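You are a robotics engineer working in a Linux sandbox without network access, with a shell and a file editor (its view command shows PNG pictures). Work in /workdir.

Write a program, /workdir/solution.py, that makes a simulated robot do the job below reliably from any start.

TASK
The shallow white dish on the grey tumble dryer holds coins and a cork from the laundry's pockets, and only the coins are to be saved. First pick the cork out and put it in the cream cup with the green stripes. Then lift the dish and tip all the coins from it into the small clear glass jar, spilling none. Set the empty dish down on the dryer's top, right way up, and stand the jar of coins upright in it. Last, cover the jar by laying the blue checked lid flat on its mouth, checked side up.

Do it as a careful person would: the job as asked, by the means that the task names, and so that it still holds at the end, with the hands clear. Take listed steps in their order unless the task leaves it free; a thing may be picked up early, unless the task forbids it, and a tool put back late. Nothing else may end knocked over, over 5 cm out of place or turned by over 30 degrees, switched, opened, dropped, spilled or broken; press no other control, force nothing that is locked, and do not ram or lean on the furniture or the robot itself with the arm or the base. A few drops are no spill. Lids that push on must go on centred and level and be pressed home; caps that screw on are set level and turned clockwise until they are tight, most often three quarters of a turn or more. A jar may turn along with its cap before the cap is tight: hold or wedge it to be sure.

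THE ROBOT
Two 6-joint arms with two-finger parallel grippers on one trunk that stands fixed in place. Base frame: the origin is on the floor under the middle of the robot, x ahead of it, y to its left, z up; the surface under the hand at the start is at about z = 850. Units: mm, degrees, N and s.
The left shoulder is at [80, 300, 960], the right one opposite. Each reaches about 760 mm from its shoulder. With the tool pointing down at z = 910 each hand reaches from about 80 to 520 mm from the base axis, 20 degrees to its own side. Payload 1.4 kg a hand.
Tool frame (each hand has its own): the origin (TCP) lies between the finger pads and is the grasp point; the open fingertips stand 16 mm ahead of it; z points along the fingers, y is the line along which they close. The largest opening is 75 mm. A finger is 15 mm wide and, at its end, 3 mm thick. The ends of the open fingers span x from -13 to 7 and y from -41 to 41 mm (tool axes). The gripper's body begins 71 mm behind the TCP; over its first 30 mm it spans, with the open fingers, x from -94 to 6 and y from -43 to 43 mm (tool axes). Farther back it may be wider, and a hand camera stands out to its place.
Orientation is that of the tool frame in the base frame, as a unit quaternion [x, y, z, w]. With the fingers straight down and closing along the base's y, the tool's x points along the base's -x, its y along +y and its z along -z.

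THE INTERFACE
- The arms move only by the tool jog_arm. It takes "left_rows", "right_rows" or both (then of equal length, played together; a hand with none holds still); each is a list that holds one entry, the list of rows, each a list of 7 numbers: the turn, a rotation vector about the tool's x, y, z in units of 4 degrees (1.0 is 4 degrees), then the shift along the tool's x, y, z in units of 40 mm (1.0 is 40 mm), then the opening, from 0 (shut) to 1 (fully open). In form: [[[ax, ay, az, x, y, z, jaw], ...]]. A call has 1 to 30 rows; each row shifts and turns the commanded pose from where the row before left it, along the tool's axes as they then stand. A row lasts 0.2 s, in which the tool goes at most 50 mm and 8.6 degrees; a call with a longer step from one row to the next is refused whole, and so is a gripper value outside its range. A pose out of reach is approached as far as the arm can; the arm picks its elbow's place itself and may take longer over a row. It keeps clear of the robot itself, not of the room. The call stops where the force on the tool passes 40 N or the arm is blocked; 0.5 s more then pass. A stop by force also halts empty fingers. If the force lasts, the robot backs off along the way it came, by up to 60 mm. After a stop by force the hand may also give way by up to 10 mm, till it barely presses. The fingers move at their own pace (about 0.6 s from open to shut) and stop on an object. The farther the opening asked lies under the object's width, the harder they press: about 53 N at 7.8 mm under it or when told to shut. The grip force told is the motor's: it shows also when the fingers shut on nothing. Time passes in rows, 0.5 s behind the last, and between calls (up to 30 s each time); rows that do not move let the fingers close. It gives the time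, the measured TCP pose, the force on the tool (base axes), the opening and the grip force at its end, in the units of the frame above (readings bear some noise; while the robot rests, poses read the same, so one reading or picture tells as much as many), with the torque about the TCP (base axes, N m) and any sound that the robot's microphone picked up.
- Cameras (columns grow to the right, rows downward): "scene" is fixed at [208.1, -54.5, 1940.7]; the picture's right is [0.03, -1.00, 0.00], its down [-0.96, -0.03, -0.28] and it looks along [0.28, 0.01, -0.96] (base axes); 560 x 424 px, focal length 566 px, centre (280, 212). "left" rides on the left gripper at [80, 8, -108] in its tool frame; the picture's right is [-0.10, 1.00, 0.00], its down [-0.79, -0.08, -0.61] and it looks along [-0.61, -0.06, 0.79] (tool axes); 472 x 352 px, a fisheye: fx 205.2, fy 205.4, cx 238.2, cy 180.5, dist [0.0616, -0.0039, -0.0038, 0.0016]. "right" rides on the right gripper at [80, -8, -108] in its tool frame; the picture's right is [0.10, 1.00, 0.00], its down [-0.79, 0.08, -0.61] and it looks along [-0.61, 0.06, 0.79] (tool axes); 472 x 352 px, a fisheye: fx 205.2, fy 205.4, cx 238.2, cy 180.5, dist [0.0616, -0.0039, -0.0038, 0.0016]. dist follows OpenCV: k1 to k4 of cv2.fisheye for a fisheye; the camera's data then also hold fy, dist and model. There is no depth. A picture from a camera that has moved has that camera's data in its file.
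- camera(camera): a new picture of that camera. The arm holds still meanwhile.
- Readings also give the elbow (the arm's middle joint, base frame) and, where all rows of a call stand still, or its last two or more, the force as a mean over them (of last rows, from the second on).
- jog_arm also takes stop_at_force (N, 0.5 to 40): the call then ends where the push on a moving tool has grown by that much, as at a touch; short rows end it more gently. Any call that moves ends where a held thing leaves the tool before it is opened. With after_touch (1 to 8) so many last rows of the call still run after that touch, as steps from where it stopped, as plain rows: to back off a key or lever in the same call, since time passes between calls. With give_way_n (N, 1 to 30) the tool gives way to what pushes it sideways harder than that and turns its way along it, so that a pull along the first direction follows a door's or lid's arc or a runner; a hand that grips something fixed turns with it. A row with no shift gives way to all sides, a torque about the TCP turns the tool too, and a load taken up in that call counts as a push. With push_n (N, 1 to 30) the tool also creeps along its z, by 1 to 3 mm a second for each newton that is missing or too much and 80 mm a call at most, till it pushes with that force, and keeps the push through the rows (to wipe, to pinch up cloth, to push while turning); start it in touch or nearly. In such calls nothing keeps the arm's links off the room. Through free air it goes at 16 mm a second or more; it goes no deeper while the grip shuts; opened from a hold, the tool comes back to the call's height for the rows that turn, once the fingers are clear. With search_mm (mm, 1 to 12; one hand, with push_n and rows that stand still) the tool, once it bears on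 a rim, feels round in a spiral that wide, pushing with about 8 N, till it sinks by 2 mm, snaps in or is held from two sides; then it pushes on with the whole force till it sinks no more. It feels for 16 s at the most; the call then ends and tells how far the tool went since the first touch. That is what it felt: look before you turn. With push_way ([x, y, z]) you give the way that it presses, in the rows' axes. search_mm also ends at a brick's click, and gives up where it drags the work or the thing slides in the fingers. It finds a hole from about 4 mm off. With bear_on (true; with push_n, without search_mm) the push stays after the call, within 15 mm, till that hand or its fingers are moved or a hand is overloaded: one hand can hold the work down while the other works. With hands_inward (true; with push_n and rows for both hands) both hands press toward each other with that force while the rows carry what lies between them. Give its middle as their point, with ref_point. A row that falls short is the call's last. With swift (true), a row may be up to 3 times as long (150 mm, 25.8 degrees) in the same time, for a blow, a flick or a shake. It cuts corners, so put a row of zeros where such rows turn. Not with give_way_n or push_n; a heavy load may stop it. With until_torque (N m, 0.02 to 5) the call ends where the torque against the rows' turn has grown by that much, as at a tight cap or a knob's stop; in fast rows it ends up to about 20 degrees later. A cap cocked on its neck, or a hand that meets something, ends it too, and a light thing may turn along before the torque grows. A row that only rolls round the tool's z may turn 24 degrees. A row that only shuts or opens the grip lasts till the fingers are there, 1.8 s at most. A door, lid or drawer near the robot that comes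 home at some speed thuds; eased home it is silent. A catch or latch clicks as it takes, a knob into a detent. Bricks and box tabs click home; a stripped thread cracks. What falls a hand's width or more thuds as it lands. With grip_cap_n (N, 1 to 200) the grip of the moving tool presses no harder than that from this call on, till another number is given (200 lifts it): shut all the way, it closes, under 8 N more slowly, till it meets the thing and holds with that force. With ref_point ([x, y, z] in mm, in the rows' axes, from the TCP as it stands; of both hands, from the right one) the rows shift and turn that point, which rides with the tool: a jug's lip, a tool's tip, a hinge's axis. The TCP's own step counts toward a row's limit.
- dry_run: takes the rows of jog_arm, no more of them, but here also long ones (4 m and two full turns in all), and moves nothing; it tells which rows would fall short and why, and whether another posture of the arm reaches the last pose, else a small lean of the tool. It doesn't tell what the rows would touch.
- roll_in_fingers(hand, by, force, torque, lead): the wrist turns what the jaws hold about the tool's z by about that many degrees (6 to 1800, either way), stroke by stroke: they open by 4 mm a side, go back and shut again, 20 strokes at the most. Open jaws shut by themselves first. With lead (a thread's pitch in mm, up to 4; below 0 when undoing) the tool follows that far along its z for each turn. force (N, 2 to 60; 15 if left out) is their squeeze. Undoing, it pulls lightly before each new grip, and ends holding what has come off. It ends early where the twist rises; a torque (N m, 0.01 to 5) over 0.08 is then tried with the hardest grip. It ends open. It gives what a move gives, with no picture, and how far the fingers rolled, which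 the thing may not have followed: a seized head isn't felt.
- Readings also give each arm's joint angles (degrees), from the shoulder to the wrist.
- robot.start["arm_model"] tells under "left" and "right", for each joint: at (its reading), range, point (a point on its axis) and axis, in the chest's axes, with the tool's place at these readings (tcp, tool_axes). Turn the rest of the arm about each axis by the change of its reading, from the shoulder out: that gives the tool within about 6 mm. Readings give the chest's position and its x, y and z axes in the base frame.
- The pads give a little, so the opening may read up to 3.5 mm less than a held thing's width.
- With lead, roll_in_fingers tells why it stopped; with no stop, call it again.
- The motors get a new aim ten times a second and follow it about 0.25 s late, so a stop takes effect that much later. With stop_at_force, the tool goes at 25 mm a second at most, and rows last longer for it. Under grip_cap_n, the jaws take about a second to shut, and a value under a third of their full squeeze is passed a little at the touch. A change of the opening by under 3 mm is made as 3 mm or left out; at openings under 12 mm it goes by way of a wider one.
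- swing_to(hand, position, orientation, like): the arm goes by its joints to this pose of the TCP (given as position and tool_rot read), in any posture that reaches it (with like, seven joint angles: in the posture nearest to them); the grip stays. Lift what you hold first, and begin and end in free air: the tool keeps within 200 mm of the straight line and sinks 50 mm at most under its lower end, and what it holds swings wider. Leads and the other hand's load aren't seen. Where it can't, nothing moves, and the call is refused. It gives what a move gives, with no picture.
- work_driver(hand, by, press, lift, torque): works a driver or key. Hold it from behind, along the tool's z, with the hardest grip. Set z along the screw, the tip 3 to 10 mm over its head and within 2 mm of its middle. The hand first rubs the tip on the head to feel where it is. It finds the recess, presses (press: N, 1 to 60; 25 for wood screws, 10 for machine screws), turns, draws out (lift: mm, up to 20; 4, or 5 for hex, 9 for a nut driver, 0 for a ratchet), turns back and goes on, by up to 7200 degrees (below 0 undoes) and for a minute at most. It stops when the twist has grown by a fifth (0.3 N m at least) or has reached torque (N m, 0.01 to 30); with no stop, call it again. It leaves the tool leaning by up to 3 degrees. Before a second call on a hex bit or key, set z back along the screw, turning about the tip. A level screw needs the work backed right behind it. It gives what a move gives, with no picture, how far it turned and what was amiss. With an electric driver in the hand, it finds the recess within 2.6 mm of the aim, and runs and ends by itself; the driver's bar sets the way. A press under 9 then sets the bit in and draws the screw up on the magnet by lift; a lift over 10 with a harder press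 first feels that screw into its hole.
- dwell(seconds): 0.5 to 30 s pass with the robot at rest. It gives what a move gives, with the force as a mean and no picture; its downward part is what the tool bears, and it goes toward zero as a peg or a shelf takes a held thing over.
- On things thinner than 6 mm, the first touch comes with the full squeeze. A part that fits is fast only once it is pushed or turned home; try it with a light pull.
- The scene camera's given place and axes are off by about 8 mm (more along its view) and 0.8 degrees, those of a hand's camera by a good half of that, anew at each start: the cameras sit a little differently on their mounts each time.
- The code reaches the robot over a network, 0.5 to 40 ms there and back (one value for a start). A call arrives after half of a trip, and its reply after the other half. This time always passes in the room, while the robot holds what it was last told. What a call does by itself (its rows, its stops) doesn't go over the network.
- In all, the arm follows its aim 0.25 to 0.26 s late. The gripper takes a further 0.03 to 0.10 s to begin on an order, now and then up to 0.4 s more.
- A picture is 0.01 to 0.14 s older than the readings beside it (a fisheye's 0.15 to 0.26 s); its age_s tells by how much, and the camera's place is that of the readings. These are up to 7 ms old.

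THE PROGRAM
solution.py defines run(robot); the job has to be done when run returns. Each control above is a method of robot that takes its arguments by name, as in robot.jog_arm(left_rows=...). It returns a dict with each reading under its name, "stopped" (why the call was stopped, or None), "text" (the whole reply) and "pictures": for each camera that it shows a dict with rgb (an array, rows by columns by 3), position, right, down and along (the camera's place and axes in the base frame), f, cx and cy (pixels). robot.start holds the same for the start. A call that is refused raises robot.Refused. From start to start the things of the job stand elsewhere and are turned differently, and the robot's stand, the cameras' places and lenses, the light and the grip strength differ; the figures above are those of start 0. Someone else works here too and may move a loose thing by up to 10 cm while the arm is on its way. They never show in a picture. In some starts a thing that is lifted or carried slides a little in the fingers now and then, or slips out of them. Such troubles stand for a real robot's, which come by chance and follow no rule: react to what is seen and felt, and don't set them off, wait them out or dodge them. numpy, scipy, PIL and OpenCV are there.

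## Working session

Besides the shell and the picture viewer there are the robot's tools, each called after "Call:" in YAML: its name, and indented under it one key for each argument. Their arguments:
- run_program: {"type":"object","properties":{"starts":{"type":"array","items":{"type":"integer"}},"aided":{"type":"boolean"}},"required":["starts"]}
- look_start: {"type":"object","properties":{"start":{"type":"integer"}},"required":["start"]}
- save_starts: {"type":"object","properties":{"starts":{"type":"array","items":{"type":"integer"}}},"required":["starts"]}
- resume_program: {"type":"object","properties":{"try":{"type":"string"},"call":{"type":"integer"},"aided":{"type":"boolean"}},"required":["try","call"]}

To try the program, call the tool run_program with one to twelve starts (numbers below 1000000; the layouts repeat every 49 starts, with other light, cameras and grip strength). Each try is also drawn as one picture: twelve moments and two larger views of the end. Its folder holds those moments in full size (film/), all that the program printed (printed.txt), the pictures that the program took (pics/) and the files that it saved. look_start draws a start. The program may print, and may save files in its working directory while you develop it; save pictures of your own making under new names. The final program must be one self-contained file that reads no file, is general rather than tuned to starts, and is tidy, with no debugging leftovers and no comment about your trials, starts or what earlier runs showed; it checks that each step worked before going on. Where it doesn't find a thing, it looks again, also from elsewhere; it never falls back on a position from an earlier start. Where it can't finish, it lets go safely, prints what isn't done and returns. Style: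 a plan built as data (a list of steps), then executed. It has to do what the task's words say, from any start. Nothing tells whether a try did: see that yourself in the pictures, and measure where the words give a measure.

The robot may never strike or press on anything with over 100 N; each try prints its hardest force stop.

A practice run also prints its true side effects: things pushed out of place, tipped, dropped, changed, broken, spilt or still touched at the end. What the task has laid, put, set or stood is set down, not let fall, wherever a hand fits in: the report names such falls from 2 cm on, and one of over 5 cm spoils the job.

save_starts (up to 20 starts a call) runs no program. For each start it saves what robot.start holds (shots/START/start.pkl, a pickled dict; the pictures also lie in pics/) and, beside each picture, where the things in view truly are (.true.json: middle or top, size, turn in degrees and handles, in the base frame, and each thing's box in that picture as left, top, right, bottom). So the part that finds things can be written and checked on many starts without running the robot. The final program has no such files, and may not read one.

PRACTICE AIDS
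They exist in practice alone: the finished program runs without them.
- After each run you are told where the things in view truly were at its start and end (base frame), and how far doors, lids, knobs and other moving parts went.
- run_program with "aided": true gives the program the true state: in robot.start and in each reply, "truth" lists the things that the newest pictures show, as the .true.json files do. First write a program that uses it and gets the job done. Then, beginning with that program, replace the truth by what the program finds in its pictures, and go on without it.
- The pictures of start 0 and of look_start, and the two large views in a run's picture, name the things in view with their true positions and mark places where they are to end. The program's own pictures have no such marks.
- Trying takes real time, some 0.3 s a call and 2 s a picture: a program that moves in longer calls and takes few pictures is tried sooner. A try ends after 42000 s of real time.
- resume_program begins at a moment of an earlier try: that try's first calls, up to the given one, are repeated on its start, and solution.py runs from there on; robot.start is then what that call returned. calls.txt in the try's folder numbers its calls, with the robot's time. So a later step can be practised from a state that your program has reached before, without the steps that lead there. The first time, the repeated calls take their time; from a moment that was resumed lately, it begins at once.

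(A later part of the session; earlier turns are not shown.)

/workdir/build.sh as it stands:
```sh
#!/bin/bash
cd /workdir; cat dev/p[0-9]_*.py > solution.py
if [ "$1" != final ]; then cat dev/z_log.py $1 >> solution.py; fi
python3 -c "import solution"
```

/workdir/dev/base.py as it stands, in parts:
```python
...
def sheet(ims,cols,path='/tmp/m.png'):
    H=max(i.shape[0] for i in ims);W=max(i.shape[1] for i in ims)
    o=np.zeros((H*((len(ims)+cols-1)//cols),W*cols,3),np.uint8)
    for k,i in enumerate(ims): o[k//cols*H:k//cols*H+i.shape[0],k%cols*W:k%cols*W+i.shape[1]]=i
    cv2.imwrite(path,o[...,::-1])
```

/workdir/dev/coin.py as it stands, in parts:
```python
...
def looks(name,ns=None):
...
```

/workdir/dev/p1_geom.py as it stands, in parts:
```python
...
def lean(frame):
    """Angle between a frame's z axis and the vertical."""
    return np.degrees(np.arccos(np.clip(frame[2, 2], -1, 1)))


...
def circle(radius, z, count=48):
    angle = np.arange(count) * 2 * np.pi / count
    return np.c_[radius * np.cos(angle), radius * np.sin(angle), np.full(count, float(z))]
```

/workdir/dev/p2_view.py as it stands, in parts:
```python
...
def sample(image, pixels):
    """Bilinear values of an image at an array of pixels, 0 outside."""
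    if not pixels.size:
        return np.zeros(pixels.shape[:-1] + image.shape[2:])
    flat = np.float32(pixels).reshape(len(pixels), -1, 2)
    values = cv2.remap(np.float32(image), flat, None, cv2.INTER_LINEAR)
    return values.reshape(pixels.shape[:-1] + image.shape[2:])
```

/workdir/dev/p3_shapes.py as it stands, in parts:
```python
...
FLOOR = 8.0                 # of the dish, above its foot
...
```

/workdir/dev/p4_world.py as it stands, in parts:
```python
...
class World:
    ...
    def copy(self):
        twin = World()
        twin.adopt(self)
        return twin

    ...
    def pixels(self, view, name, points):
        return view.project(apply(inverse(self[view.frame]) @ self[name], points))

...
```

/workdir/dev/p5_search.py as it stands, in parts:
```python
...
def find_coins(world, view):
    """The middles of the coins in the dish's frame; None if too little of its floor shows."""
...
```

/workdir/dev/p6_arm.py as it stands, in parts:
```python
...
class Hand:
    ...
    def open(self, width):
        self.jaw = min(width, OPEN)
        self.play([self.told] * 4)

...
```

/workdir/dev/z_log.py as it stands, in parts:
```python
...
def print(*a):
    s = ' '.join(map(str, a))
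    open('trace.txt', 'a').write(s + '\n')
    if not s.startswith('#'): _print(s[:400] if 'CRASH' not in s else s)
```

```bash
cd /workdir && ./build.sh && cat dev/t_plan.py dev/base.py dev/resume.py && cat dev/t_scene.py
```

```text
exec(open('/workdir/dev/base.py').read())
class Rb: pass
def pit(T): return int(round(np.degrees(np.arcsin(-T[2,2]))))
def cork(H,th):
    c,g=plan_cork(H,th)
    if not g: return c,'NONE'
    tool=into_cup(g.hand,inverse(g.tool),th)[1];pts=apply(tool@inverse(g.tool),thing_points('cork'))
    return c,f'{g.hand.name[0]} {c:.0f} p{pit(g.tool)}>{pit(tool)} r{tool[2,1]:.1f} fall {pts[:,2].min()-5:.0f}/{pts[:,2].mean()-18:.0f} off {np.linalg.norm(pts.mean(0)[:2]):.0f}'
for s in map(int,sys.argv[1:]) if sys.argv[1:] else range(30):
    r=Rb();r.start=pickle.load(open(f'shots/{s}/start.pkl','rb'));TT=json.load(open(f'shots/{s}/pics/000_scene.true.json'))['things']
    th={n:pose(at=c) for n,c in truth(TT).items()};W=World();H=[Hand(h,r,W) for h in HANDS];t=time.time()
    c=np.array([x for x in TT if 'top' in x][0]['top'][:2]);top=np.array([c-(275,290),c+(275,290)])
    c,o=cork(H,th);o=f'{s} cork '+o
    if c>50:
        c2,h=plan_halt(H,top,'cork',th,partial(plan_cork,H));o+=f' HALT {c2:.0f} '
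        if h: o+=f'{h[0].hand.name[0]} {h[1][:2].round()} '+cork(H,{**th,'cork':pose(at=h[1])})[1]
    th=without(th,'cork');o+=f' ({time.time()-t:.1f})'
    co=np.array([5,-15,0]);c,g=plan_pour(H,th,co)
    if g:
        p=best_pour(g.hand,inverse(g.tool),th,co)[1];o+=f' | pour {g.hand.name[0]} {c:.0f} lip {p.lip-heading(g.tool[:3,2]):.0f} ({p.lip:.0f}) head {p.heading:.0f}'
    else: o+=' | pour NONE'
    print(o,round(time.time()-t,1),flush=True)
import glob,pickle,json,sys
for f in sorted(glob.glob('/workdir/dev/p[0-9]_*.py')): exec(compile(open(f).read(),f,'exec'))
NAMES={'trinket dish':'dish','yoghurt jar':'jar','spare jam lid':'lid','cork':'cork','rinsed cider cup':'cup'}
def truth(T):
    o={}
    for t in T:
        n=NAMES.get(t['name'])
        if n:
            c=np.array([*t['centre'][:2],t['foot_top_z'][0]])
            if n=='cup': c-=12*level(t['yaw'])
            o[n]=c
    return o
def readpose(r,h): return pose(Rotation.from_quat(r[h+'_tool_rot']).as_matrix(),r[h+'_position'])
def campose(p):
    u,_,v=np.linalg.svd(np.array([p['right'],p['down'],p['along']]).T);return pose(u@v,p['position'])
def show(rgb,view,world,sight,s=2):
    im=cv2.resize(rgb,None,fx=s,fy=s,interpolation=cv2.INTER_CUBIC)
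    ok={x.name for x in sight if x.view is view}
    for n in PROFILE:
        if n in world:
            for u in world.expected(view,n)[1]: cv2.circle(im,np.int32(np.clip((u+.5)*s,-999,9999)),1,(0,255,0) if n in ok else (255,0,0),-1)
    return im
def sheet(ims,cols,path='/tmp/m.png'):
    H=max(i.shape[0] for i in ims);W=max(i.shape[1] for i in ims)
    o=np.zeros((H*((len(ims)+cols-1)//cols),W*cols,3),np.uint8)
    for k,i in enumerate(ims): o[k//cols*H:k//cols*H+i.shape[0],k%cols*W:k%cols*W+i.shape[1]]=i
    cv2.imwrite(path,o[...,::-1])
# usage: resume.py RUN N body.py  -> builds solution.py that restores the state at look N and runs body(bot)
exec(open('/workdir/dev/base.py').read())
import base64,zlib,os
run_=glob.glob(f'/workdir/runs/{sys.argv[1]}*')[0]
start,L=pickle.load(open(run_+'/log.pkl','rb'));N=int(sys.argv[2])
told={h:readpose(start,h) for h in HANDS};jaw=dict.fromkeys(HANDS,75.)
for e in L:
    if e['n']>N: break
    if e['kind']=='jog' and e['rows']:
        h=e['hand'];r=e['reply']
        for row in e['rows'][0]: told[h]=told[h]@pose(turn(np.array(row[:3])*4),np.array(row[3:6])*40);jaw[h]=row[6]*75
        if r['stopped'] or gap(readpose(r,h),told[h])[0]>30: told[h]=readpose(r,h)
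    elif e['kind']=='look': k=e
assert k['n']==N
st={a:b for a,b in start.items() if a not in('truth','text')}
st['pictures']={'scene':{a:b for a,b in start['pictures']['scene'].items() if a!='rgb'}}
S=dict(start=st,world=k['after'],read=k['read'],loads=k['loads'],top=k['top'],told=told,jaw=jaw,ways=k.get('ways'),extra=k.get('extra',{}))
open('/tmp/extra.py','w').write(f'''
import base64 as _b, zlib as _z
_ST=_pk.loads(_z.decompress(_b.b64decode({base64.b64encode(zlib.compress(pickle.dumps(S)))!r})))
{open(sys.argv[3]).read()}
def _run(robot):
    robot.start=_ST['start'];_S['n']={N}
    bot=Robot(robot);bot.world.__dict__.update(_ST['world']);bot.top=_ST['top'];bot.__dict__.update(_ST['extra'])
    for i,h in enumerate(bot.hands):
        h.read=h.last_seen=_ST['read'][i];h.load=_ST['loads'][i];h.told=_ST['told'][h.name];h.jaw=_ST['jaw'][h.name]
        if _ST['ways']: h.ways=_ST['ways'][i]
    body(bot)
''')
os.system('/workdir/build.sh /tmp/extra.py')
exec(open('/workdir/dev/base.py').read())
for s in range(30):
    d=pickle.load(open(f'shots/{s}/start.pkl','rb'));TT=json.load(open(f'shots/{s}/pics/000_scene.true.json'))['things'];T=truth(TT)
    p=d['pictures']['scene'];v=View('scene',p);W=World();W.put('scene',campose(p),spread(.6,(6,6,12)))
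    o='';reg=np.array([(250,-600),(950,600)]);M={}
    for n in('cup','dish','lid','jar','cork'):
        if n=='jar': reg=find_top(W,v)
        M[n]=search(W,v,n,candidates(W,v,n,pose(at=(0,0,TOP+8*(n=='cork'))),reg))
    E={n:(W.at(n)-T[n])[:2] for n in M if M[n]};off=np.median(list(E.values()),0)
    c=np.array([x for x in TT if 'top' in x][0]['top'][:2])
    print(s,off.round(),'worst',round(max(np.linalg.norm(e-off) for e in E.values()),1),{n:round(float(m),2) for n,m in M.items() if m<.8},np.int32(reg-c-off).ravel())
```

Call:
run_program:
  starts: [4]
  aided: true

```text
start 4: the program ran to its end; ended at 231 s after 183 calls; force stops 0; side effects: none; picture: runs/009_start4/film.png
truly, at the start (base frame, mm): cork middle [529.0, -152.0, 878.0], turned -90.0 degrees; rinsed cider cup middle [655.0, -72.0, 879.0], turned 17.0 degrees; trinket dish middle [517.0, -170.0, 862.0], turned -90.0 degrees; yoghurt jar middle [478.0, -25.0, 884.0], turned 180.0 degrees; coin middle [511.0, -184.0, 863.0], turned -170.0 degrees; coin middle [533.0, -186.0, 861.0], turned -51.0 degrees; tumble dryer top top [635.0, 0.0, 850.0], turned -90.0 degrees; spare jam lid middle [502.0, 118.0, 855.0], turned 35.0 degrees; tumble dryer start button middle [344.0, -255.0, 760.0], slid to -0.0 (shut 0.0, open 2.0); washing machine start button middle [354.0, 395.0, 760.0], slid to -0.0 (shut 0.0, open 2.0); tumble dryer water tank middle [418.0, 188.0, 768.0], slid to 0.0 (shut 0.0, open 200.0); tumble dryer power button middle [344.0, -150.0, 760.0], slid to -0.0 (shut 0.0, open 2.0); washing machine power button middle [354.0, 500.0, 760.0], slid to -0.0 (shut 0.0, open 2.0); tumble dryer program dial middle [336.0, 5.0, 776.0], turned to 0.0 degrees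 (shut 0.0, open 315.0); washing machine program dial middle [346.0, 655.0, 776.0], turned to 0.0 degrees (shut 0.0, open 315.0); guest towel middle [620.0, 650.0, 861.0], its own corners [[404.0, 776.0, 853.0], [405.0, 768.0, 859.0], [402.0, 763.0, 864.0], [420.0, 770.0, 870.0]], 26% lying open
truly, at the end (base frame, mm): cork middle [645.0, -75.0, 874.0], turned -128.0 degrees; rinsed cider cup middle [655.0, -72.0, 879.0], turned 17.0 degrees; trinket dish middle [441.0, -182.0, 862.0], turned -70.0 degrees; yoghurt jar middle [442.0, -182.0, 892.0], turned 165.0 degrees; coin middle [436.0, -177.0, 863.0], turned 113.0 degrees; coin middle [433.0, -188.0, 868.0], turned -172.0 degrees; tumble dryer top top [635.0, 0.0, 850.0], turned -90.0 degrees; spare jam lid middle [442.0, -183.0, 931.0], turned 9.0 degrees; washing machine power button middle [354.0, 500.0, 760.0], slid to -0.0 (shut 0.0, open 2.0); washing machine start button middle [354.0, 395.0, 760.0], slid to -0.0 (shut 0.0, open 2.0); washing machine program dial middle [346.0, 655.0, 776.0], turned to 0.0 degrees (shut 0.0, open 315.0); guest towel middle [620.0, 650.0, 861.0], its own corners [[404.0, 776.0, 853.0], [405.0, 768.0, 859.0], [402.0, 763.0, 864.0], [420.0, 770.0, 870.0]], 26% lying open; tumble dryer water tank middle [418.0, 188.0, 768.0], slid to 0.0 (shut 0.0, open 200.0); washing machine soap drawer middle [437.0, 836.0, 770.0], slid to 0.0 (shut 0.0, open 200.0); tumble dryer power button middle [344.0, -150.0, 760.0], slid to -0.0 (shut 0.0, open 2.0)
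truly, parts that move: tumble dryer start button slides from 0 (shut) to 2 (open) mm: -0 at the start, -0 to -0 on the way, -0 at the end; washing machine start button slides from 0 (shut) to 2 (open) mm: -0 at the start, -0 to -0 on the way, -0 at the end; tumble dryer water tank slides from 0 (shut) to 200 (open) mm: 0 at the start, 0 to 0 on the way, 0 at the end; tumble dryer power button slides from 0 (shut) to 2 (open) mm: -0 at the start, -0 to -0 on the way, -0 at the end; washing machine power button slides from 0 (shut) to 2 (open) mm: -0 at the start, -0 to -0 on the way, -0 at the end; tumble dryer program dial turns from 0 (shut) to 315 (open) degrees: 0 at the start, 0 to 0 on the way, 0 at the end; washing machine program dial turns from 0 (shut) to 315 (open) degrees: 0 at the start, 0 to 0 on the way, 0 at the end; washing machine soap drawer slides from 0 (shut) to 200 (open) mm: 0 at the start, 0 to 0 on the way, 0 at the end
All steps are done.
```

View /workdir/runs/009_start4/film.png

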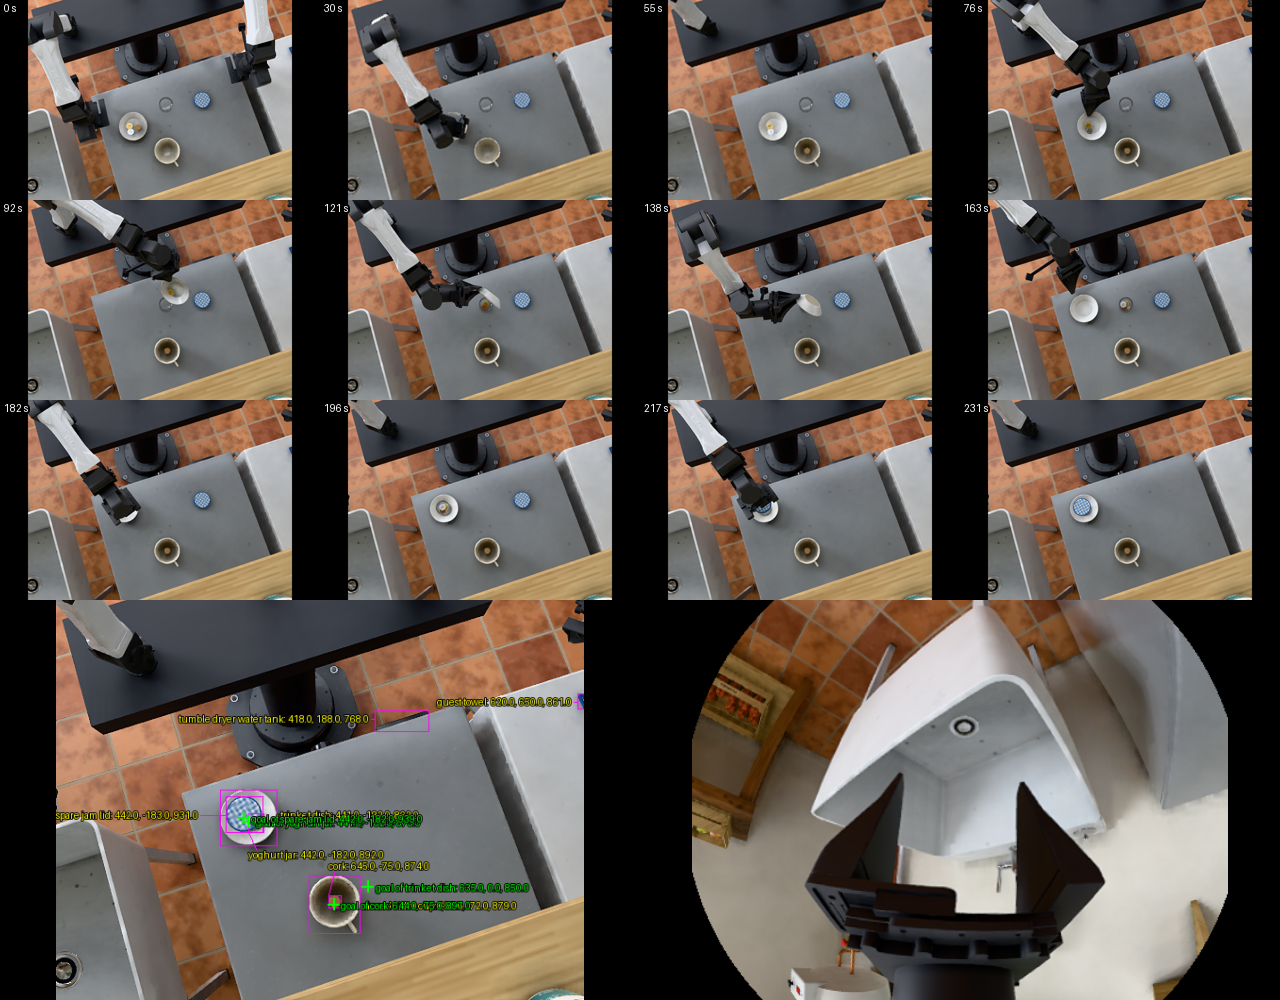

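```bash
cd /workdir && cut -c1-230 runs/009_start4/trace.txt; cat dev/tr.py dev/coin.py dev/pics.py
```

```text
#9 11.2s get_ready>survey>take_stock 
#10 11.2s move_cork>survey>take_stock s:dish1.00 s:cup1.00 s:lid1.00 s:cork1.00 s:jar0.96 cork[-3  2 -1] dish[-4  2 -1] jar[-2  2  0] lid[-2  3  0]
#12 18.1s move_cork>take>pick_up r:dish1.00 r:cup0.79 r:lid0.95 r:cork1.00 r:jar0.87 | dp [-4.7 -0.9 -1.6] dr [0.5 1.  4.3] w 48.0 cork[-2  2 -1] dish[-3  2 -1] jar[-2  2  0] lid[-2  3 -1]
#13 18.1s move_cork>take>pick_up>take_stock s:cup1.00 s:lid1.00 s:jar0.97 cork[-2  1 -1] dish[-3  1 -1] jar[-1  2  0] lid[-1  2  0]
#15 21.0s move_cork>take>pick_up>home_in r:dish0.97 r:cup0.74 r:lid1.00 r:cork1.00 r:jar0.79 | dp [-5.4  1.4 -1.9] dr [0.2 0.8 4. ] w 48.0 cork[-2  1 -1] dish[-2  2 -1] jar[-1  2  0] lid[-1  2 -1]
#20 25.0s move_cork>take>pick_up>home_in r:dish1.00 r:cup0.66 r:lid0.94 r:cork0.98 r:jar0.77 | dp [-4.5 -0.1 -2.6] dr [0.3 0.7 3.9] w 48.0 cork[-1  2 -1] dish[-1  2 -1] jar[-1  2  0] lid[ 0  2 -1]
#24 31.1s move_cork>take>pick_up r:dish1.00 r:cup0.86 r:lid0.96 r:cork1.00 r:jar0.70 | dp [-4.1 -1.2 -2.8] dr [0.4 0.9 4.1] w 21.1 cork[-2  0  0]t2/0 dish[-1  2 -1] jar[-1  2  0] lid[-1  2 -1]
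#26 35.6s move_cork r:cup1.00 r:cork1.00 | dp [-3.5  0.4 -4.3] dr [0.7 0.7 3.9] w 21.1 cork[-2  0 -2]t16/12 dish[-2  2 -1] jar[-1  2  0] lid[-1  3 -1]
#29 37.2s move_cork>put_down s:dish1.00 r:cup0.99 s:lid1.00 r:cork1.00 s:jar0.97 | dp [-4.1  1.3 -3.6] dr [0.6 0.6 3.9] w 21.1 cork[-4 -1 -1]t15/9 dish[-3  2 -1] jar[-1  2  0] lid[-1  2 -1]
#30 37.2s move_cork>put_down>take_stock s:dish1.00 s:lid1.00 s:jar0.97 cork[-3 -1 -1]t15/9 dish[-3  1 -1] jar[-1  2  0] lid[-1  2 -1]
#33 41.6s move_cork>put_down>home_in r:cup0.94 r:cork1.00 | dp [-3.9  2.1 -5.3] dr [0.7 0.6 3.8] w 21.1 cork[-3  0 -2]t12/5 dish[-3  2 -1] jar[-1  2  0] lid[-1  2 -1]
#35 43.9s move_cork>put_down r:cup0.72 | dp [-4.5  2.  -4.8] dr [0.8 0.5 3.8] w 21.1 cork[-2  0 -2]t12/5 dish[-3  2 -1] jar[-1  2  0] lid[-1  2 -1]
#40 50.1s move_cork>put_down r:cup1.00 | dp [-4.6  1.9 -5.5] dr [0.8 0.8 3.8] w 33.3 cork[-1  1 12] dish[-3  2 -1] jar[-1  2  0] lid[-1  2 -1]
#42 55.3s cork_in_cup>take_stock s:dish1.00 s:cup1.00 s:lid1.00 s:jar0.97 dish[-2  1 -1] jar[-1  1  0] lid[-1  2 -1]
#43 55.3s tip_coins>survey>take_stock s:dish1.00 s:cup1.00 s:lid1.00 s:jar1.00 dish[-2  1 -1] jar[0 1 0] lid[-1  1 -1]
#46 62.4s tip_coins>take>pick_up r:dish1.00 r:cup0.80 r:jar0.82 | dp [-6.3 -1.8 -0.8] dr [-0.3  1.1  3.5] w 38.1 dish[-3  1 -1] jar[-1  1  0] lid[-1  1 -1]
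#47 62.4s tip_coins>take>pick_up>take_stock s:dish1.00 s:cup1.00 s:lid1.00 s:jar0.97 dish[-3  1 -1] jar[-1  1  0] lid[-1  1 -1]
#49 65.2s tip_coins>take>pick_up>home_in r:dish1.00 r:cup0.76 | dp [-7.4 -1.6 -1.1] dr [-0.4  0.9  3.4] w 38.1 dish[-3  1 -1] jar[-1  1  0] lid[-1  1 -1]
#53 69.6s tip_coins>take>pick_up>home_in r:dish0.94 r:cup0.85 | dp [-8.  -1.4 -1.1] dr [-0.4  0.7  3.3] w 25.6 dish[-3  1 -1] jar[-1  1  0] lid[-1  1 -1]
#57 74.9s tip_coins>take>pick_up r:dish0.72 r:cup0.78 | dp [-8.3 -1.6 -1.6] dr [-0.4  0.8  3.2] w 11.2 dish[-8 -1  1]t4/6 jar[-1  1  0] lid[-1  1 -1]
#59 74.9s tip_coins r:dish0.69 s:dish1.00 r:cup0.81 s:cup1.00 s:lid1.00 s:jar0.97 | dp [-6.6 -1.3 -2.5] dr [-0.3  0.7  3. ] w 11.2 dish[-2  1 -2]t3/6 jar[-1  1  0] lid[-1  1 -1]
#62 81.0s tip_coins r:dish0.71 s:dish0.98 r:cup0.97 s:cup1.00 s:lid0.96 r:jar0.83 s:jar0.97 | dp [-1.5 -3.4 -5. ] dr [-0.1  0.7  3.1] w 11.2 dish[-1 -1 -1]t1/3 jar[-1  0  0] lid[-2  1  0]
#63 81.0s tip_coins>take_stock s:dish0.98 s:cup1.00 s:lid0.96 s:jar0.95 dish[-1 -1 -1]t1/3 jar[-1  0  0] lid[-2  0  0]
#66 89.0s tip_coins>look_at_coins r:dish0.70 s:dish0.89 r:cup0.92 s:cup1.00 r:lid1.00 s:lid0.96 r:jar0.80 s:jar0.94 | dp [-4.5 -0.4 -4.4] dr [-0.2  1.   3.3] w 11.2 dish[-3 -1  0]t37/38 jar[-1  0 -1] lid[-1  0  0]
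#69 91.3s tip_coins>home_in r:dish0.73 s:dish0.82 r:cup0.98 s:cup1.00 r:lid1.00 s:lid1.00 r:jar0.80 s:jar0.90 | dp [-4.2  0.1 -3.8] dr [-0.1  1.2  3.6] w 11.2 dish[-3  0  0]t44/45 jar[-1  1 -1] lid[-1  0  0]
#72 95.2s tip_coins>look_at_coins r:dish0.67 s:dish0.87 r:cup1.00 s:cup1.00 r:lid0.96 s:lid1.00 r:jar0.77 s:jar0.96 | dp [-3.9  0.  -4. ] dr [-0.   1.3  3.8] w 11.2 dish[-2 -1  1]t52/53 jar[-1  1 -1] lid[-1  0  0]
#75 99.1s tip_coins>look_at_coins r:dish0.71 s:dish0.86 r:cup1.00 s:cup1.00 r:lid0.93 s:lid1.00 r:jar0.71 s:jar0.96 | dp [-4.1 -0.  -3.9] dr [0.2 1.2 3.9] w 11.2 dish[-2 -1  1]t61/61 jar[-1  1 -1] lid[-1  0  0]
#78 103.0s tip_coins>look_at_coins r:dish0.71 s:dish0.96 r:cup1.00 s:cup1.00 r:lid0.94 s:lid1.00 r:jar0.69 s:jar0.79 | dp [-4.2  0.7 -3.6] dr [0.5 1.1 4.1] w 11.2 dish[-2 -1  1]t68/68 jar[-1  1 -1] lid[-1  0  0]
#81 107.0s tip_coins>look_at_coins r:dish0.66 s:dish0.89 r:cup0.99 s:cup1.00 r:lid0.79 s:lid1.00 r:jar0.67 s:jar0.85 | dp [-4.9  1.2 -2.3] dr [0.5 0.8 4.2] w 11.2 dish[-3 -1  2]t76/76 jar[-1  1 -1] lid[-1  0  0]
#84 111.0s tip_coins>look_at_coins r:dish0.73 s:dish0.94 r:cup0.99 s:cup1.00 r:lid0.86 s:lid1.00 r:jar0.74 s:jar0.89 | dp [-4.8  1.8 -2.2] dr [0.8 0.8 4.4] w 11.2 dish[-3 -2  3]t83/84 jar[-1  2 -1] lid[-2  0  0]
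#87 114.3s tip_coins>look_at_coins r:dish0.79 r:cup0.97 s:cup1.00 r:lid0.93 s:lid1.00 r:jar0.75 s:jar0.86 | dp [-4.3  1.8 -1.9] dr [0.7 0.6 4.4] w 11.2 dish[-2 -3  2]t89/90 jar[-1  2 -1] lid[-2  1  0]
#90 117.0s tip_coins>look_at_coins r:dish0.79 r:cup0.92 s:cup1.00 r:lid0.91 s:lid1.00 r:jar0.66 s:jar0.59 | dp [-4.2  1.7 -1.5] dr [0.6 0.5 4.4] w 11.2 dish[-1 -3  1]t94/94 jar[-1  2 -1] lid[-2  1  0]
#94 120.1s tip_coins>look_at_coins r:dish0.84 r:cup0.89 s:cup1.00 r:lid0.89 s:lid1.00 r:jar0.65 s:jar0.58 | dp [-4.1  1.5 -1.5] dr [0.6 0.4 4.4] w 11.2 dish[-1 -2  1]t96/97 jar[-1  2 -1] lid[-2  1  0]
#97 122.5s tip_coins>look_at_coins r:dish0.80 r:cup0.85 s:cup1.00 r:lid0.93 s:lid1.00 r:jar0.65 s:jar0.55 | dp [-3.7  1.3 -1.5] dr [0.6 0.3 4.3] w 11.2 dish[-2 -4  0]t99/99 jar[-1  2 -1] lid[-2  1  0]
#100 125.0s tip_coins>look_at_coins r:dish0.82 r:cup0.79 s:cup1.00 r:lid0.91 s:lid1.00 r:jar0.64 s:jar0.55 | dp [-3.7  1.2 -1. ] dr [0.5 0.3 4.4] w 11.2 dish[-3 -5  0]t103/102 jar[-1  2 -1] lid[-2  1  0]
#103 127.7s tip_coins>look_at_coins s:cup1.00 r:lid0.93 s:lid1.00 r:jar0.51 s:jar0.55 r:dish0.86 r:cup0.81 | dp [-3.4  0.9 -0.9] dr [0.5 0.3 4.5] w 11.2 dish[-1 -4  1]t107/106 jar[-1  2 -1] lid[-2  1  0]
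#106 130.6s tip_coins>look_at_coins r:dish0.85 r:cup0.80 s:cup1.00 r:lid0.93 s:lid1.00 r:jar0.57 | dp [-3.6  0.6 -0.2] dr [0.4 0.2 4.5] w 11.2 dish[-1 -4  1]t110/109 jar[ 2  7 -1] lid[-2  1  0]
#109 134.1s tip_coins>look_at_coins r:dish0.85 r:cup0.72 s:cup1.00 r:lid0.96 s:lid1.00 r:jar0.69 s:jar0.57 | dp [-3.8  0.   1. ] dr [0.3 0.3 4.6] w 11.2 dish[-2 -4 -1]t114/114 jar[ 6 10 -1] lid[-2  1  0]
#112 137.3s tip_coins>look_at_coins r:dish0.95 r:cup0.68 s:cup1.00 r:lid1.00 s:lid1.00 r:jar0.74 | dp [-4.   0.   0.9] dr [0.1 0.1 4.5] w 11.2 dish[-1 -3 -1]t121/120 jar[ 6 10 -1] lid[-2  1  0]
#115 143.5s coins_in_jar r:dish0.91 s:dish0.98 s:cup1.00 r:lid1.00 s:lid0.88 | dp [-5. -2. -3.] dr [-0.2  0.9  2.9] w 11.2 dish[-2  1  2]t2/3 jar[ 6 11 -1] lid[-2  1  0]
#116 143.5s set_dish_down>take_stock s:dish1.00 s:cup1.00 s:lid0.88 dish[-2  2  0]t3/3 jar[ 6 12 -1] lid[-2  2  0]
#119 150.9s set_dish_down>set_aside>put_down r:dish0.91 s:dish0.96 r:cup0.80 s:cup1.00 s:lid1.00 r:jar0.69 s:jar0.85 | dp [-7.5 -1.3 -3. ] dr [-0.3  0.4  3.5] w 11.2 dish[-4  2 -1]t2/2 jar[-2  2  0] lid[-3  1  0]
#120 150.9s set_dish_down>set_aside>put_down>take_stock s:dish0.96 s:cup1.00 s:lid1.00 s:jar0.83 dish[-4  2 -1]t2/2 jar[-2  2  0] lid[-3  1  0]
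#122 153.4s set_dish_down>set_aside>put_down>home_in r:jar0.39 r:dish0.92 r:cup0.74 | dp [-7.2 -1.2 -2.6] dr [-0.4  0.4  3.5] w 11.2 dish[-3  2 -1]t0/1 jar[-2  2  0] lid[-3  1  0]
#124 155.5s set_dish_down>set_aside>put_down r:dish0.96 r:cup0.69 r:jar0.57 | dp [-6.3 -1.4 -2.3] dr [-0.3  0.5  3.6] w 11.2 dish[-3  3 -1]t0/1 jar[-2  2  0] lid[-3  1  0]
#129 162.1s set_dish_down>set_aside>put_down r:dish1.00 r:cup0.82 r:jar0.57 | dp [-6.4 -0.7 -2.3] dr [-0.3  0.9  3.5] w 23.0 dish[-4  2 -1] jar[-2  2  0] lid[-2  2  0]
#130 162.1s dish_stands>survey>take_stock s:dish1.00 s:cup1.00 s:lid1.00 s:jar0.82 dish[-4  2 -1] jar[-2  2  0] lid[-2  2  0]
#131 162.1s stack>survey>take_stock s:dish1.00 s:cup1.00 s:lid1.00 s:jar0.82 dish[-4  2 -1] jar[-2  2  0] lid[-2  2  0]
#133 167.5s stack>take>pick_up r:dish1.00 r:cup0.78 r:lid0.99 r:jar0.80 | dp [-3.7  1.2 -2.7] dr [0.9 0.8 3.9] w 74.9 dish[-4  2 -1] jar[-3  2 -1] lid[-3  2  0]
#134 167.5s stack>take>pick_up>take_stock s:dish1.00 s:cup1.00 s:lid1.00 dish[-4  2 -1] jar[-3  2 -1] lid[-3  2  0]
#136 169.9s stack>take>pick_up>home_in r:dish1.00 r:cup0.80 r:lid0.98 r:jar0.69 | dp [-5.2  2.9 -3.1] dr [0.8 0.9 3.8] w 74.9 dish[-4  2 -1] jar[-3  2 -1] lid[-3  2  0]
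#139 173.2s stack>take>pick_up>home_in r:dish1.00 r:cup0.64 r:lid0.99 r:jar0.60 | dp [-6.3  2.3 -3.2] dr [0.7 0.9 3.8] w 74.9 dish[-4  2 -1] jar[-3  2 -1] lid[-3  2  0]
#142 178.2s stack>take>pick_up r:dish1.00 r:cup0.84 r:lid1.00 r:jar0.58 | dp [-5.6  2.8 -2.9] dr [0.8 0.7 3.8] w 52.5 dish[-4  2 -1] jar[-4  2 -1]t1/1 lid[-3  2  0]
#145 181.6s stack>stand>put_down r:dish1.00 r:cup0.77 s:cup1.00 r:lid0.95 s:lid1.00 r:jar0.50 | dp [-6.   3.8 -1.1] dr [0.7 0.5 3.7] w 52.5 dish[-4  2 -1] jar[-4  3  0]t0/1 lid[-3  2  0]
#146 181.6s stack>stand>put_down>take_stock s:cup1.00 s:lid1.00 dish[-4  2 -1] jar[-4  3  0]t0/1 lid[-3  2  0]
#148 184.1s stack>stand>put_down>home_in r:dish1.00 r:cup0.70 r:lid0.91 r:jar0.68 | dp [-6.1  4.4 -0.6] dr [0.6 0.4 3.7] w 52.5 dish[-4  2  0] jar[-4  3  0]t1/0 lid[-3  2  0]
#150 186.3s stack>stand>put_down r:dish1.00 r:lid0.95 r:jar0.55 | dp [-5.9  3.9 -0.9] dr [0.6 0.4 3.8] w 52.5 dish[-4  2  0] jar[-4  3 -2]t2/2 lid[-3  2  0]
#154 191.2s stack>stand>put_down r:dish1.00 r:cup0.81 r:lid0.92 r:jar0.61 | dp [-5.5  4.5 -0.5] dr [0.8 0.5 3.7] w 74.9 dish[-4  3  0] jar[-4  3  0] lid[-3  2  0]
#156 195.0s stacked>survey>take_stock s:dish1.00 s:cup1.00 s:lid1.00 s:jar0.95 dish[-4  2  0] jar[-4  3  0] lid[-3  2  0]
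#157 195.0s stack>survey>take_stock s:dish1.00 s:cup1.00 s:lid1.00 s:jar0.93 dish[-4  2  0] jar[-3  3  0] lid[-3  2  0]
#159 201.7s stack>take>pick_up r:lid1.00 | dp [-6.8  0.5 -3.3] dr [1.1 1.1 3. ] w 74.9 dish[-4  2  0] jar[-3  3  0] lid[-3  2  0]
#160 201.7s stack>take>pick_up>take_stock s:dish1.00 s:cup1.00 s:jar0.93 dish[-4  2  0] jar[-3  3  0] lid[-3  2  0]
#162 204.4s stack>take>pick_up>home_in r:lid1.00 | dp [-6.6 -0.7 -3.8] dr [1.1 1.  3.3] w 74.9 dish[-4  2  0] jar[-3  3  0] lid[-3  2  0]
#165 207.1s stack>take>pick_up>home_in r:lid0.98 | dp [-6.6 -0.9 -3.8] dr [1.1 1.  3.3] w 74.9 dish[-4  2  0] jar[-3  3  0] lid[-3  3  0]
#168 211.7s stack>take>pick_up r:lid0.95 | dp [-6.5 -0.8 -3.9] dr [1.1 1.  3.3] w 64.0 dish[-4  2  0] jar[-3  3  0] lid[-3  3  0]t1/0
#171 216.6s stack>stand>put_down r:dish1.00 s:dish0.99 r:cup0.95 s:cup1.00 r:lid1.00 r:jar0.67 | dp [-6.8  4.2 -0.6] dr [0.7 0.5 3.2] w 64.0 dish[-5  2  0] jar[-4  3  0] lid[-2  4 -1]t0/1
#172 216.6s stack>stand>put_down>take_stock s:dish1.00 s:cup1.00 s:lid1.00 dish[-5  2  0] jar[-4  3  0] lid[-5  3  0]t1/1
#174 219.1s stack>stand>put_down>home_in r:dish1.00 r:cup1.00 r:lid1.00 r:jar0.74 | dp [-7.1  4.3 -0.8] dr [0.8 0.3 3.2] w 64.0 dish[-5  2  0] jar[-4  3  0] lid[-3  4 -1]t1/1
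#177 221.8s stack>stand>put_down r:dish0.98 r:cup0.72 r:lid0.95 r:jar0.64 | dp [-6.7  2.7 -0.8] dr [1.  0.3 3.4] w 64.0 dish[-5  2  0] jar[-4  3  0] lid[-2  4 -1]t0/1
#181 226.6s stack>stand>put_down r:lid0.99 r:jar0.45 r:dish1.00 r:cup0.80 | dp [-6.4  3.  -0.2] dr [1.  0.4 3.5] w 74.9 dish[-5  2  0] jar[-3  3  0] lid[-3  3  0]
#183 230.6s stacked>survey>take_stock s:dish1.00 s:cup1.00 s:lid1.00 dish[-5  2  0] jar[-4  3  0] lid[-4  3  0]
All steps are done.
exec(open('/workdir/dev/base.py').read())
run_=glob.glob(f'/workdir/runs/{sys.argv[1]}*')[0]
start,L=pickle.load(open(run_+'/log.pkl','rb'))
a,b=int(sys.argv[2]),int(sys.argv[3])
for e in L:
    if e['kind']=='look' and a<=e['n']<=b:
        print(e['n'],' '.join(f"{NAMES.get(t['name'],t['name'])}{np.int32(t['centre'])}t{t['tilt']}" for t in e['truth'] if NAMES.get(t['name'],t['name']) in sys.argv[4:]))
exec(open('/workdir/dev/base.py').read())
def looks(name,ns=None):
    run_=glob.glob(f'/workdir/runs/{name}*')[0]
    start,L=pickle.load(open(run_+'/log.pkl','rb'))
    for e in L:
        if e['kind']=='look' and (ns is None or e['n'] in ns):
            w=World();w.__dict__.update(e['after'])
            for c,p in zip(e['cams'],e['pics']):
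                v=View(c if c=='scene' else c+' eye',p)
                into=inverse(w[v.frame])
                for i,h in enumerate(HANDS):
                    bl=[apply(into@w[h],b) for b in gripper_blocks(w.opening[h])]
                    if h!=c: bl+=[apply(into,b) for b in Arm(start['arm_model'][h],start['chest position']).blocks(e['read'][i])]
                    for b in bl:
                        if h==c or b[:,2].min()>10: v.blank(b)
                yield e,w,v
exec(open('/workdir/dev/base.py').read())
# usage: pics.py RUN cam scale cols crop|- n n n ...
run_=glob.glob(f'/workdir/runs/{sys.argv[1]}*')[0]
start,L=pickle.load(open(run_+'/log.pkl','rb'))
cam,scale,cols,crop=sys.argv[2],float(sys.argv[3]),int(sys.argv[4]),sys.argv[5]
ims=[]
import os
for e in L:
    if e['kind']=='look' and str(e['n']) in sys.argv[6:]:
        for c,p in zip(e['cams'],e['pics']):
            if cam=='all' or (c=='scene')==(cam=='scene'):
                w=World();w.__dict__.update(e['after']);v=View(c if c=='scene' else c+' eye',p)
                im=cv2.resize(np.asarray(p['rgb']),None,fx=scale,fy=scale,interpolation=cv2.INTER_CUBIC)
                if os.environ.get('O'):
                    for n in PROFILE:
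                        if n in w:
                            for u in w.expected(v,n)[1]: cv2.circle(im,np.int32(np.clip((u+.5)*scale,-999,9999)),1,(0,255,0),-1)
                if crop!='-':
                    if crop[0].isalpha():
                        n,W,H=crop.split(',');W=int(W);H=int(H)
                        if n not in w: continue
                        u=w.pixels(v,n,np.array([[0,0,HEIGHT[n]*.6]]))[0]
                        x0=int(np.clip(u[0]-W/2,0,v.rgb.shape[1]-W));y0=int(np.clip(u[1]-H/2,0,v.rgb.shape[0]-H));x1=x0+W;y1=y0+H
                    else: x0,y0,x1,y1=map(int,crop.split(','))
                    im=np.ascontiguousarray(im[int(y0*scale):int(y1*scale),int(x0*scale):int(x1*scale)])
                cv2.putText(im,str(e['n']),(4,16),0,.6,(255,0,0),2)
                ims.append(im)
sheet(ims,cols)
```

```bash
cd /workdir && cat > dev/t_coin.py <<'E'
exec(open('/workdir/dev/coin.py').read())
a,b=int(sys.argv[2]),int(sys.argv[3]);ims=[]
for e,w,v in looks(sys.argv[1],range(a,b+1)):
    c=find_coins(w,v)
    D=[t for t in e['truth'] or [] if t['name']=='trinket dish']
    tc=[np.int32(w['dish'][:3,:3].T@(np.array(t['centre'])-D[0]['centre'])+(0,0,12)).tolist() for t in e['truth'] or [] if t['name']=='coin' and D]
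    print(e['n'],v.frame[0],round(lean(w['dish'])),None if c is None else [np.int32(x[:2]).tolist() for x in c],'true',tc)
    if c is not None:
        grid=np.dstack([*np.mgrid[-56:56:.7,-56:56:.7],np.full((160,160),FLOOR+2)])
        im=np.uint8(np.clip(sample(v.rgb,w.pixels(v,'dish',grid))*120,0,255)).copy()
        for x in c: cv2.circle(im,(int((x[1]+56)/.7),int((x[0]+56)/.7)),17,(255,0,0),1)
        cv2.putText(im,f"{e['n']}{v.frame[0]} {lean(w['dish']):.0f}",(2,12),0,.45,(0,255,0),1);ims.append(im)
sheet(ims,8)
E
python3 dev/t_coin.py 009 43 120
```

```text
43 s 0 [[-6, -14]] true [[-6, -13, 13], [15, -16, 11]]
46 r 0 [[0, -14], [21, -14]] true [[-6, -13, 13], [15, -16, 11], [-6, -14, 10]]
47 s 0 [[-6, -14]] true [[-6, -13, 13], [15, -16, 11], [-6, -14, 10]]
49 r 0 [[2, -14], [21, -14]] true [[-6, -13, 13], [15, -16, 11], [-6, -14, 10]]
53 r 0 [[-5, -12], [19, -15]] true [[-6, -13, 13], [15, -16, 11], [-6, -14, 10]]
57 r 4 [[0, -13]] true [[-4, -13, 11], [16, -15, 7], [-4, -14, 9]]
59 r 3 [[0, -12]] true [[-4, -13, 13], [16, -15, 7], [-4, -14, 10]]
59 s 3 [[-3, -13], [19, -14]] true [[-4, -13, 13], [16, -15, 7], [-4, -14, 10]]
62 r 1 [[0, -13], [18, -15]] true [[-4, -14, 12], [16, -15, 7], [-4, -14, 10]]
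62 s 1 [[-4, -14], [20, -13]] true [[-4, -14, 12], [16, -15, 7], [-4, -14, 10]]
63 s 1 [[-4, -14], [19, -13]] true [[-4, -14, 12], [16, -15, 7], [-4, -14, 10]]
66 r 37 [[5, -21], [19, -15]] true [[1, -23, 13], [16, -16, 8], [0, -24, 10]]
66 s 37 [[2, -22]] true [[1, -23, 13], [16, -16, 8], [0, -24, 10]]
69 r 44 [[5, -21], [19, -16]] true [[1, -23, 12], [17, -16, 7], [0, -23, 9]]
69 s 44 [[2, -22]] true [[1, -23, 12], [17, -16, 7], [0, -23, 9]]
72 r 52 [[4, -22], [18, -16]] true [[1, -23, 12], [17, -16, 8], [0, -24, 10]]
72 s 52 [[3, -21]] true [[1, -23, 12], [17, -16, 8], [0, -24, 10]]
75 r 61 [[4, -22], [19, -15]] true [[1, -22, 12], [17, -16, 8], [0, -23, 10]]
75 s 61 [[5, -20], [21, -9]] true [[1, -22, 12], [17, -16, 8], [0, -23, 10]]
78 r 68 [[2, -23]] true [[48, -111, 4], [18, -15, 8], [1, -23, 10]]
78 s 68 [[3, -20], [21, -7]] true [[48, -111, 4], [18, -15, 8], [1, -23, 10]]
81 r 76 [[3, -23]] true [[49, -112, 14], [18, -16, 8], [0, -24, 10]]
81 s 76 [[2, -19]] true [[49, -112, 14], [18, -16, 8], [0, -24, 10]]
84 r 83 [[3, -23]] true [[49, -109, 23], [17, -15, 9], [0, -23, 10]]
84 s 83 None true [[49, -109, 23], [17, -15, 9], [0, -23, 10]]
87 r 89 [[2, -24]] true [[47, -111, 32], [17, -15, 9], [0, -23, 9]]
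87 s 89 None true [[47, -111, 32], [17, -15, 9], [0, -23, 9]]
90 r 94 [[0, -24], [17, -18]] true [[48, -111, 40], [13, -21, 10], [51, -107, 54]]
90 s 94 None true [[48, -111, 40], [13, -21, 10], [51, -107, 54]]
94 r 96 [[0, -24], [17, -18]] true [[48, -111, 41], [13, -21, 10], [50, -106, 55]]
94 s 96 None true [[48, -111, 41], [13, -21, 10], [50, -106, 55]]
97 r 99 [[2, -23], [19, -16]] true [[48, -111, 45], [13, -20, 10], [49, -105, 59]]
97 s 99 None true [[48, -111, 45], [13, -20, 10], [49, -105, 59]]
100 r 103 [[3, -23], [19, -15]] true [[48, -110, 50], [12, -21, 10], [49, -104, 63]]
100 s 103 None true [[48, -110, 50], [12, -21, 10], [49, -104, 63]]
103 r 107 [[6, -22]] true [[43, -106, 56], [13, -20, 11], [44, -99, 70]]
103 s 107 None true [[43, -106, 56], [13, -20, 11], [44, -99, 70]]
106 r 110 [[15, -20], [-5, -25]] true [[46, -106, 58], [12, -21, 11], [47, -98, 71]]
106 s 110 None true [[46, -106, 58], [12, -21, 11], [47, -98, 71]]
109 r 114 [[14, -19], [-6, -25]] true [[40, -100, 64], [13, -21, 10], [40, -92, 76]]
109 s 114 None true [[40, -100, 64], [13, -21, 10], [40, -92, 76]]
112 r 121 [] true [[27, -105, 75], [18, -100, 80], [26, -95, 87]]
112 s 121 None true [[27, -105, 75], [18, -100, 80], [26, -95, 87]]
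115 r 2 [] true [[21, -95, -80], [19, -105, -76], [29, -108, -79]]
115 s 2 [] true [[21, -95, -80], [19, -105, -76], [29, -108, -79]]
116 s 3 [] true [[22, -93, -82], [21, -103, -77], [31, -106, -81]]
119 r 2 [] true [[84, 135, -32], [81, 126, -27], [91, 122, -29]]
119 s 2 [] true [[84, 135, -32], [81, 126, -27], [91, 122, -29]]
120 s 2 [] true [[84, 135, -32], [81, 126, -27], [91, 122, -29]]
```

View /tmp/m.png

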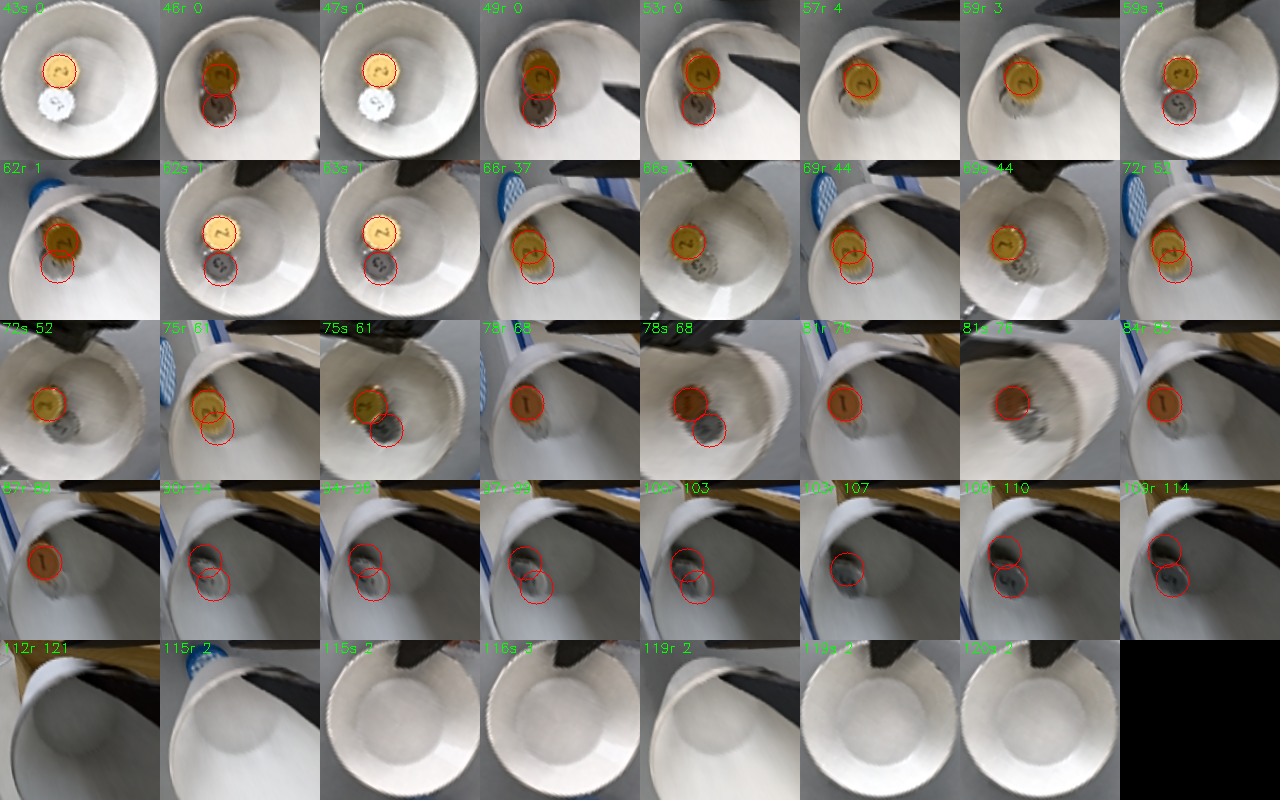

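```bash
cd /workdir && O=1 python3 dev/pics.py 009 all 2.5 4 jar,128,110 87 97 103 106 109 112
```

```text
(no output)
```

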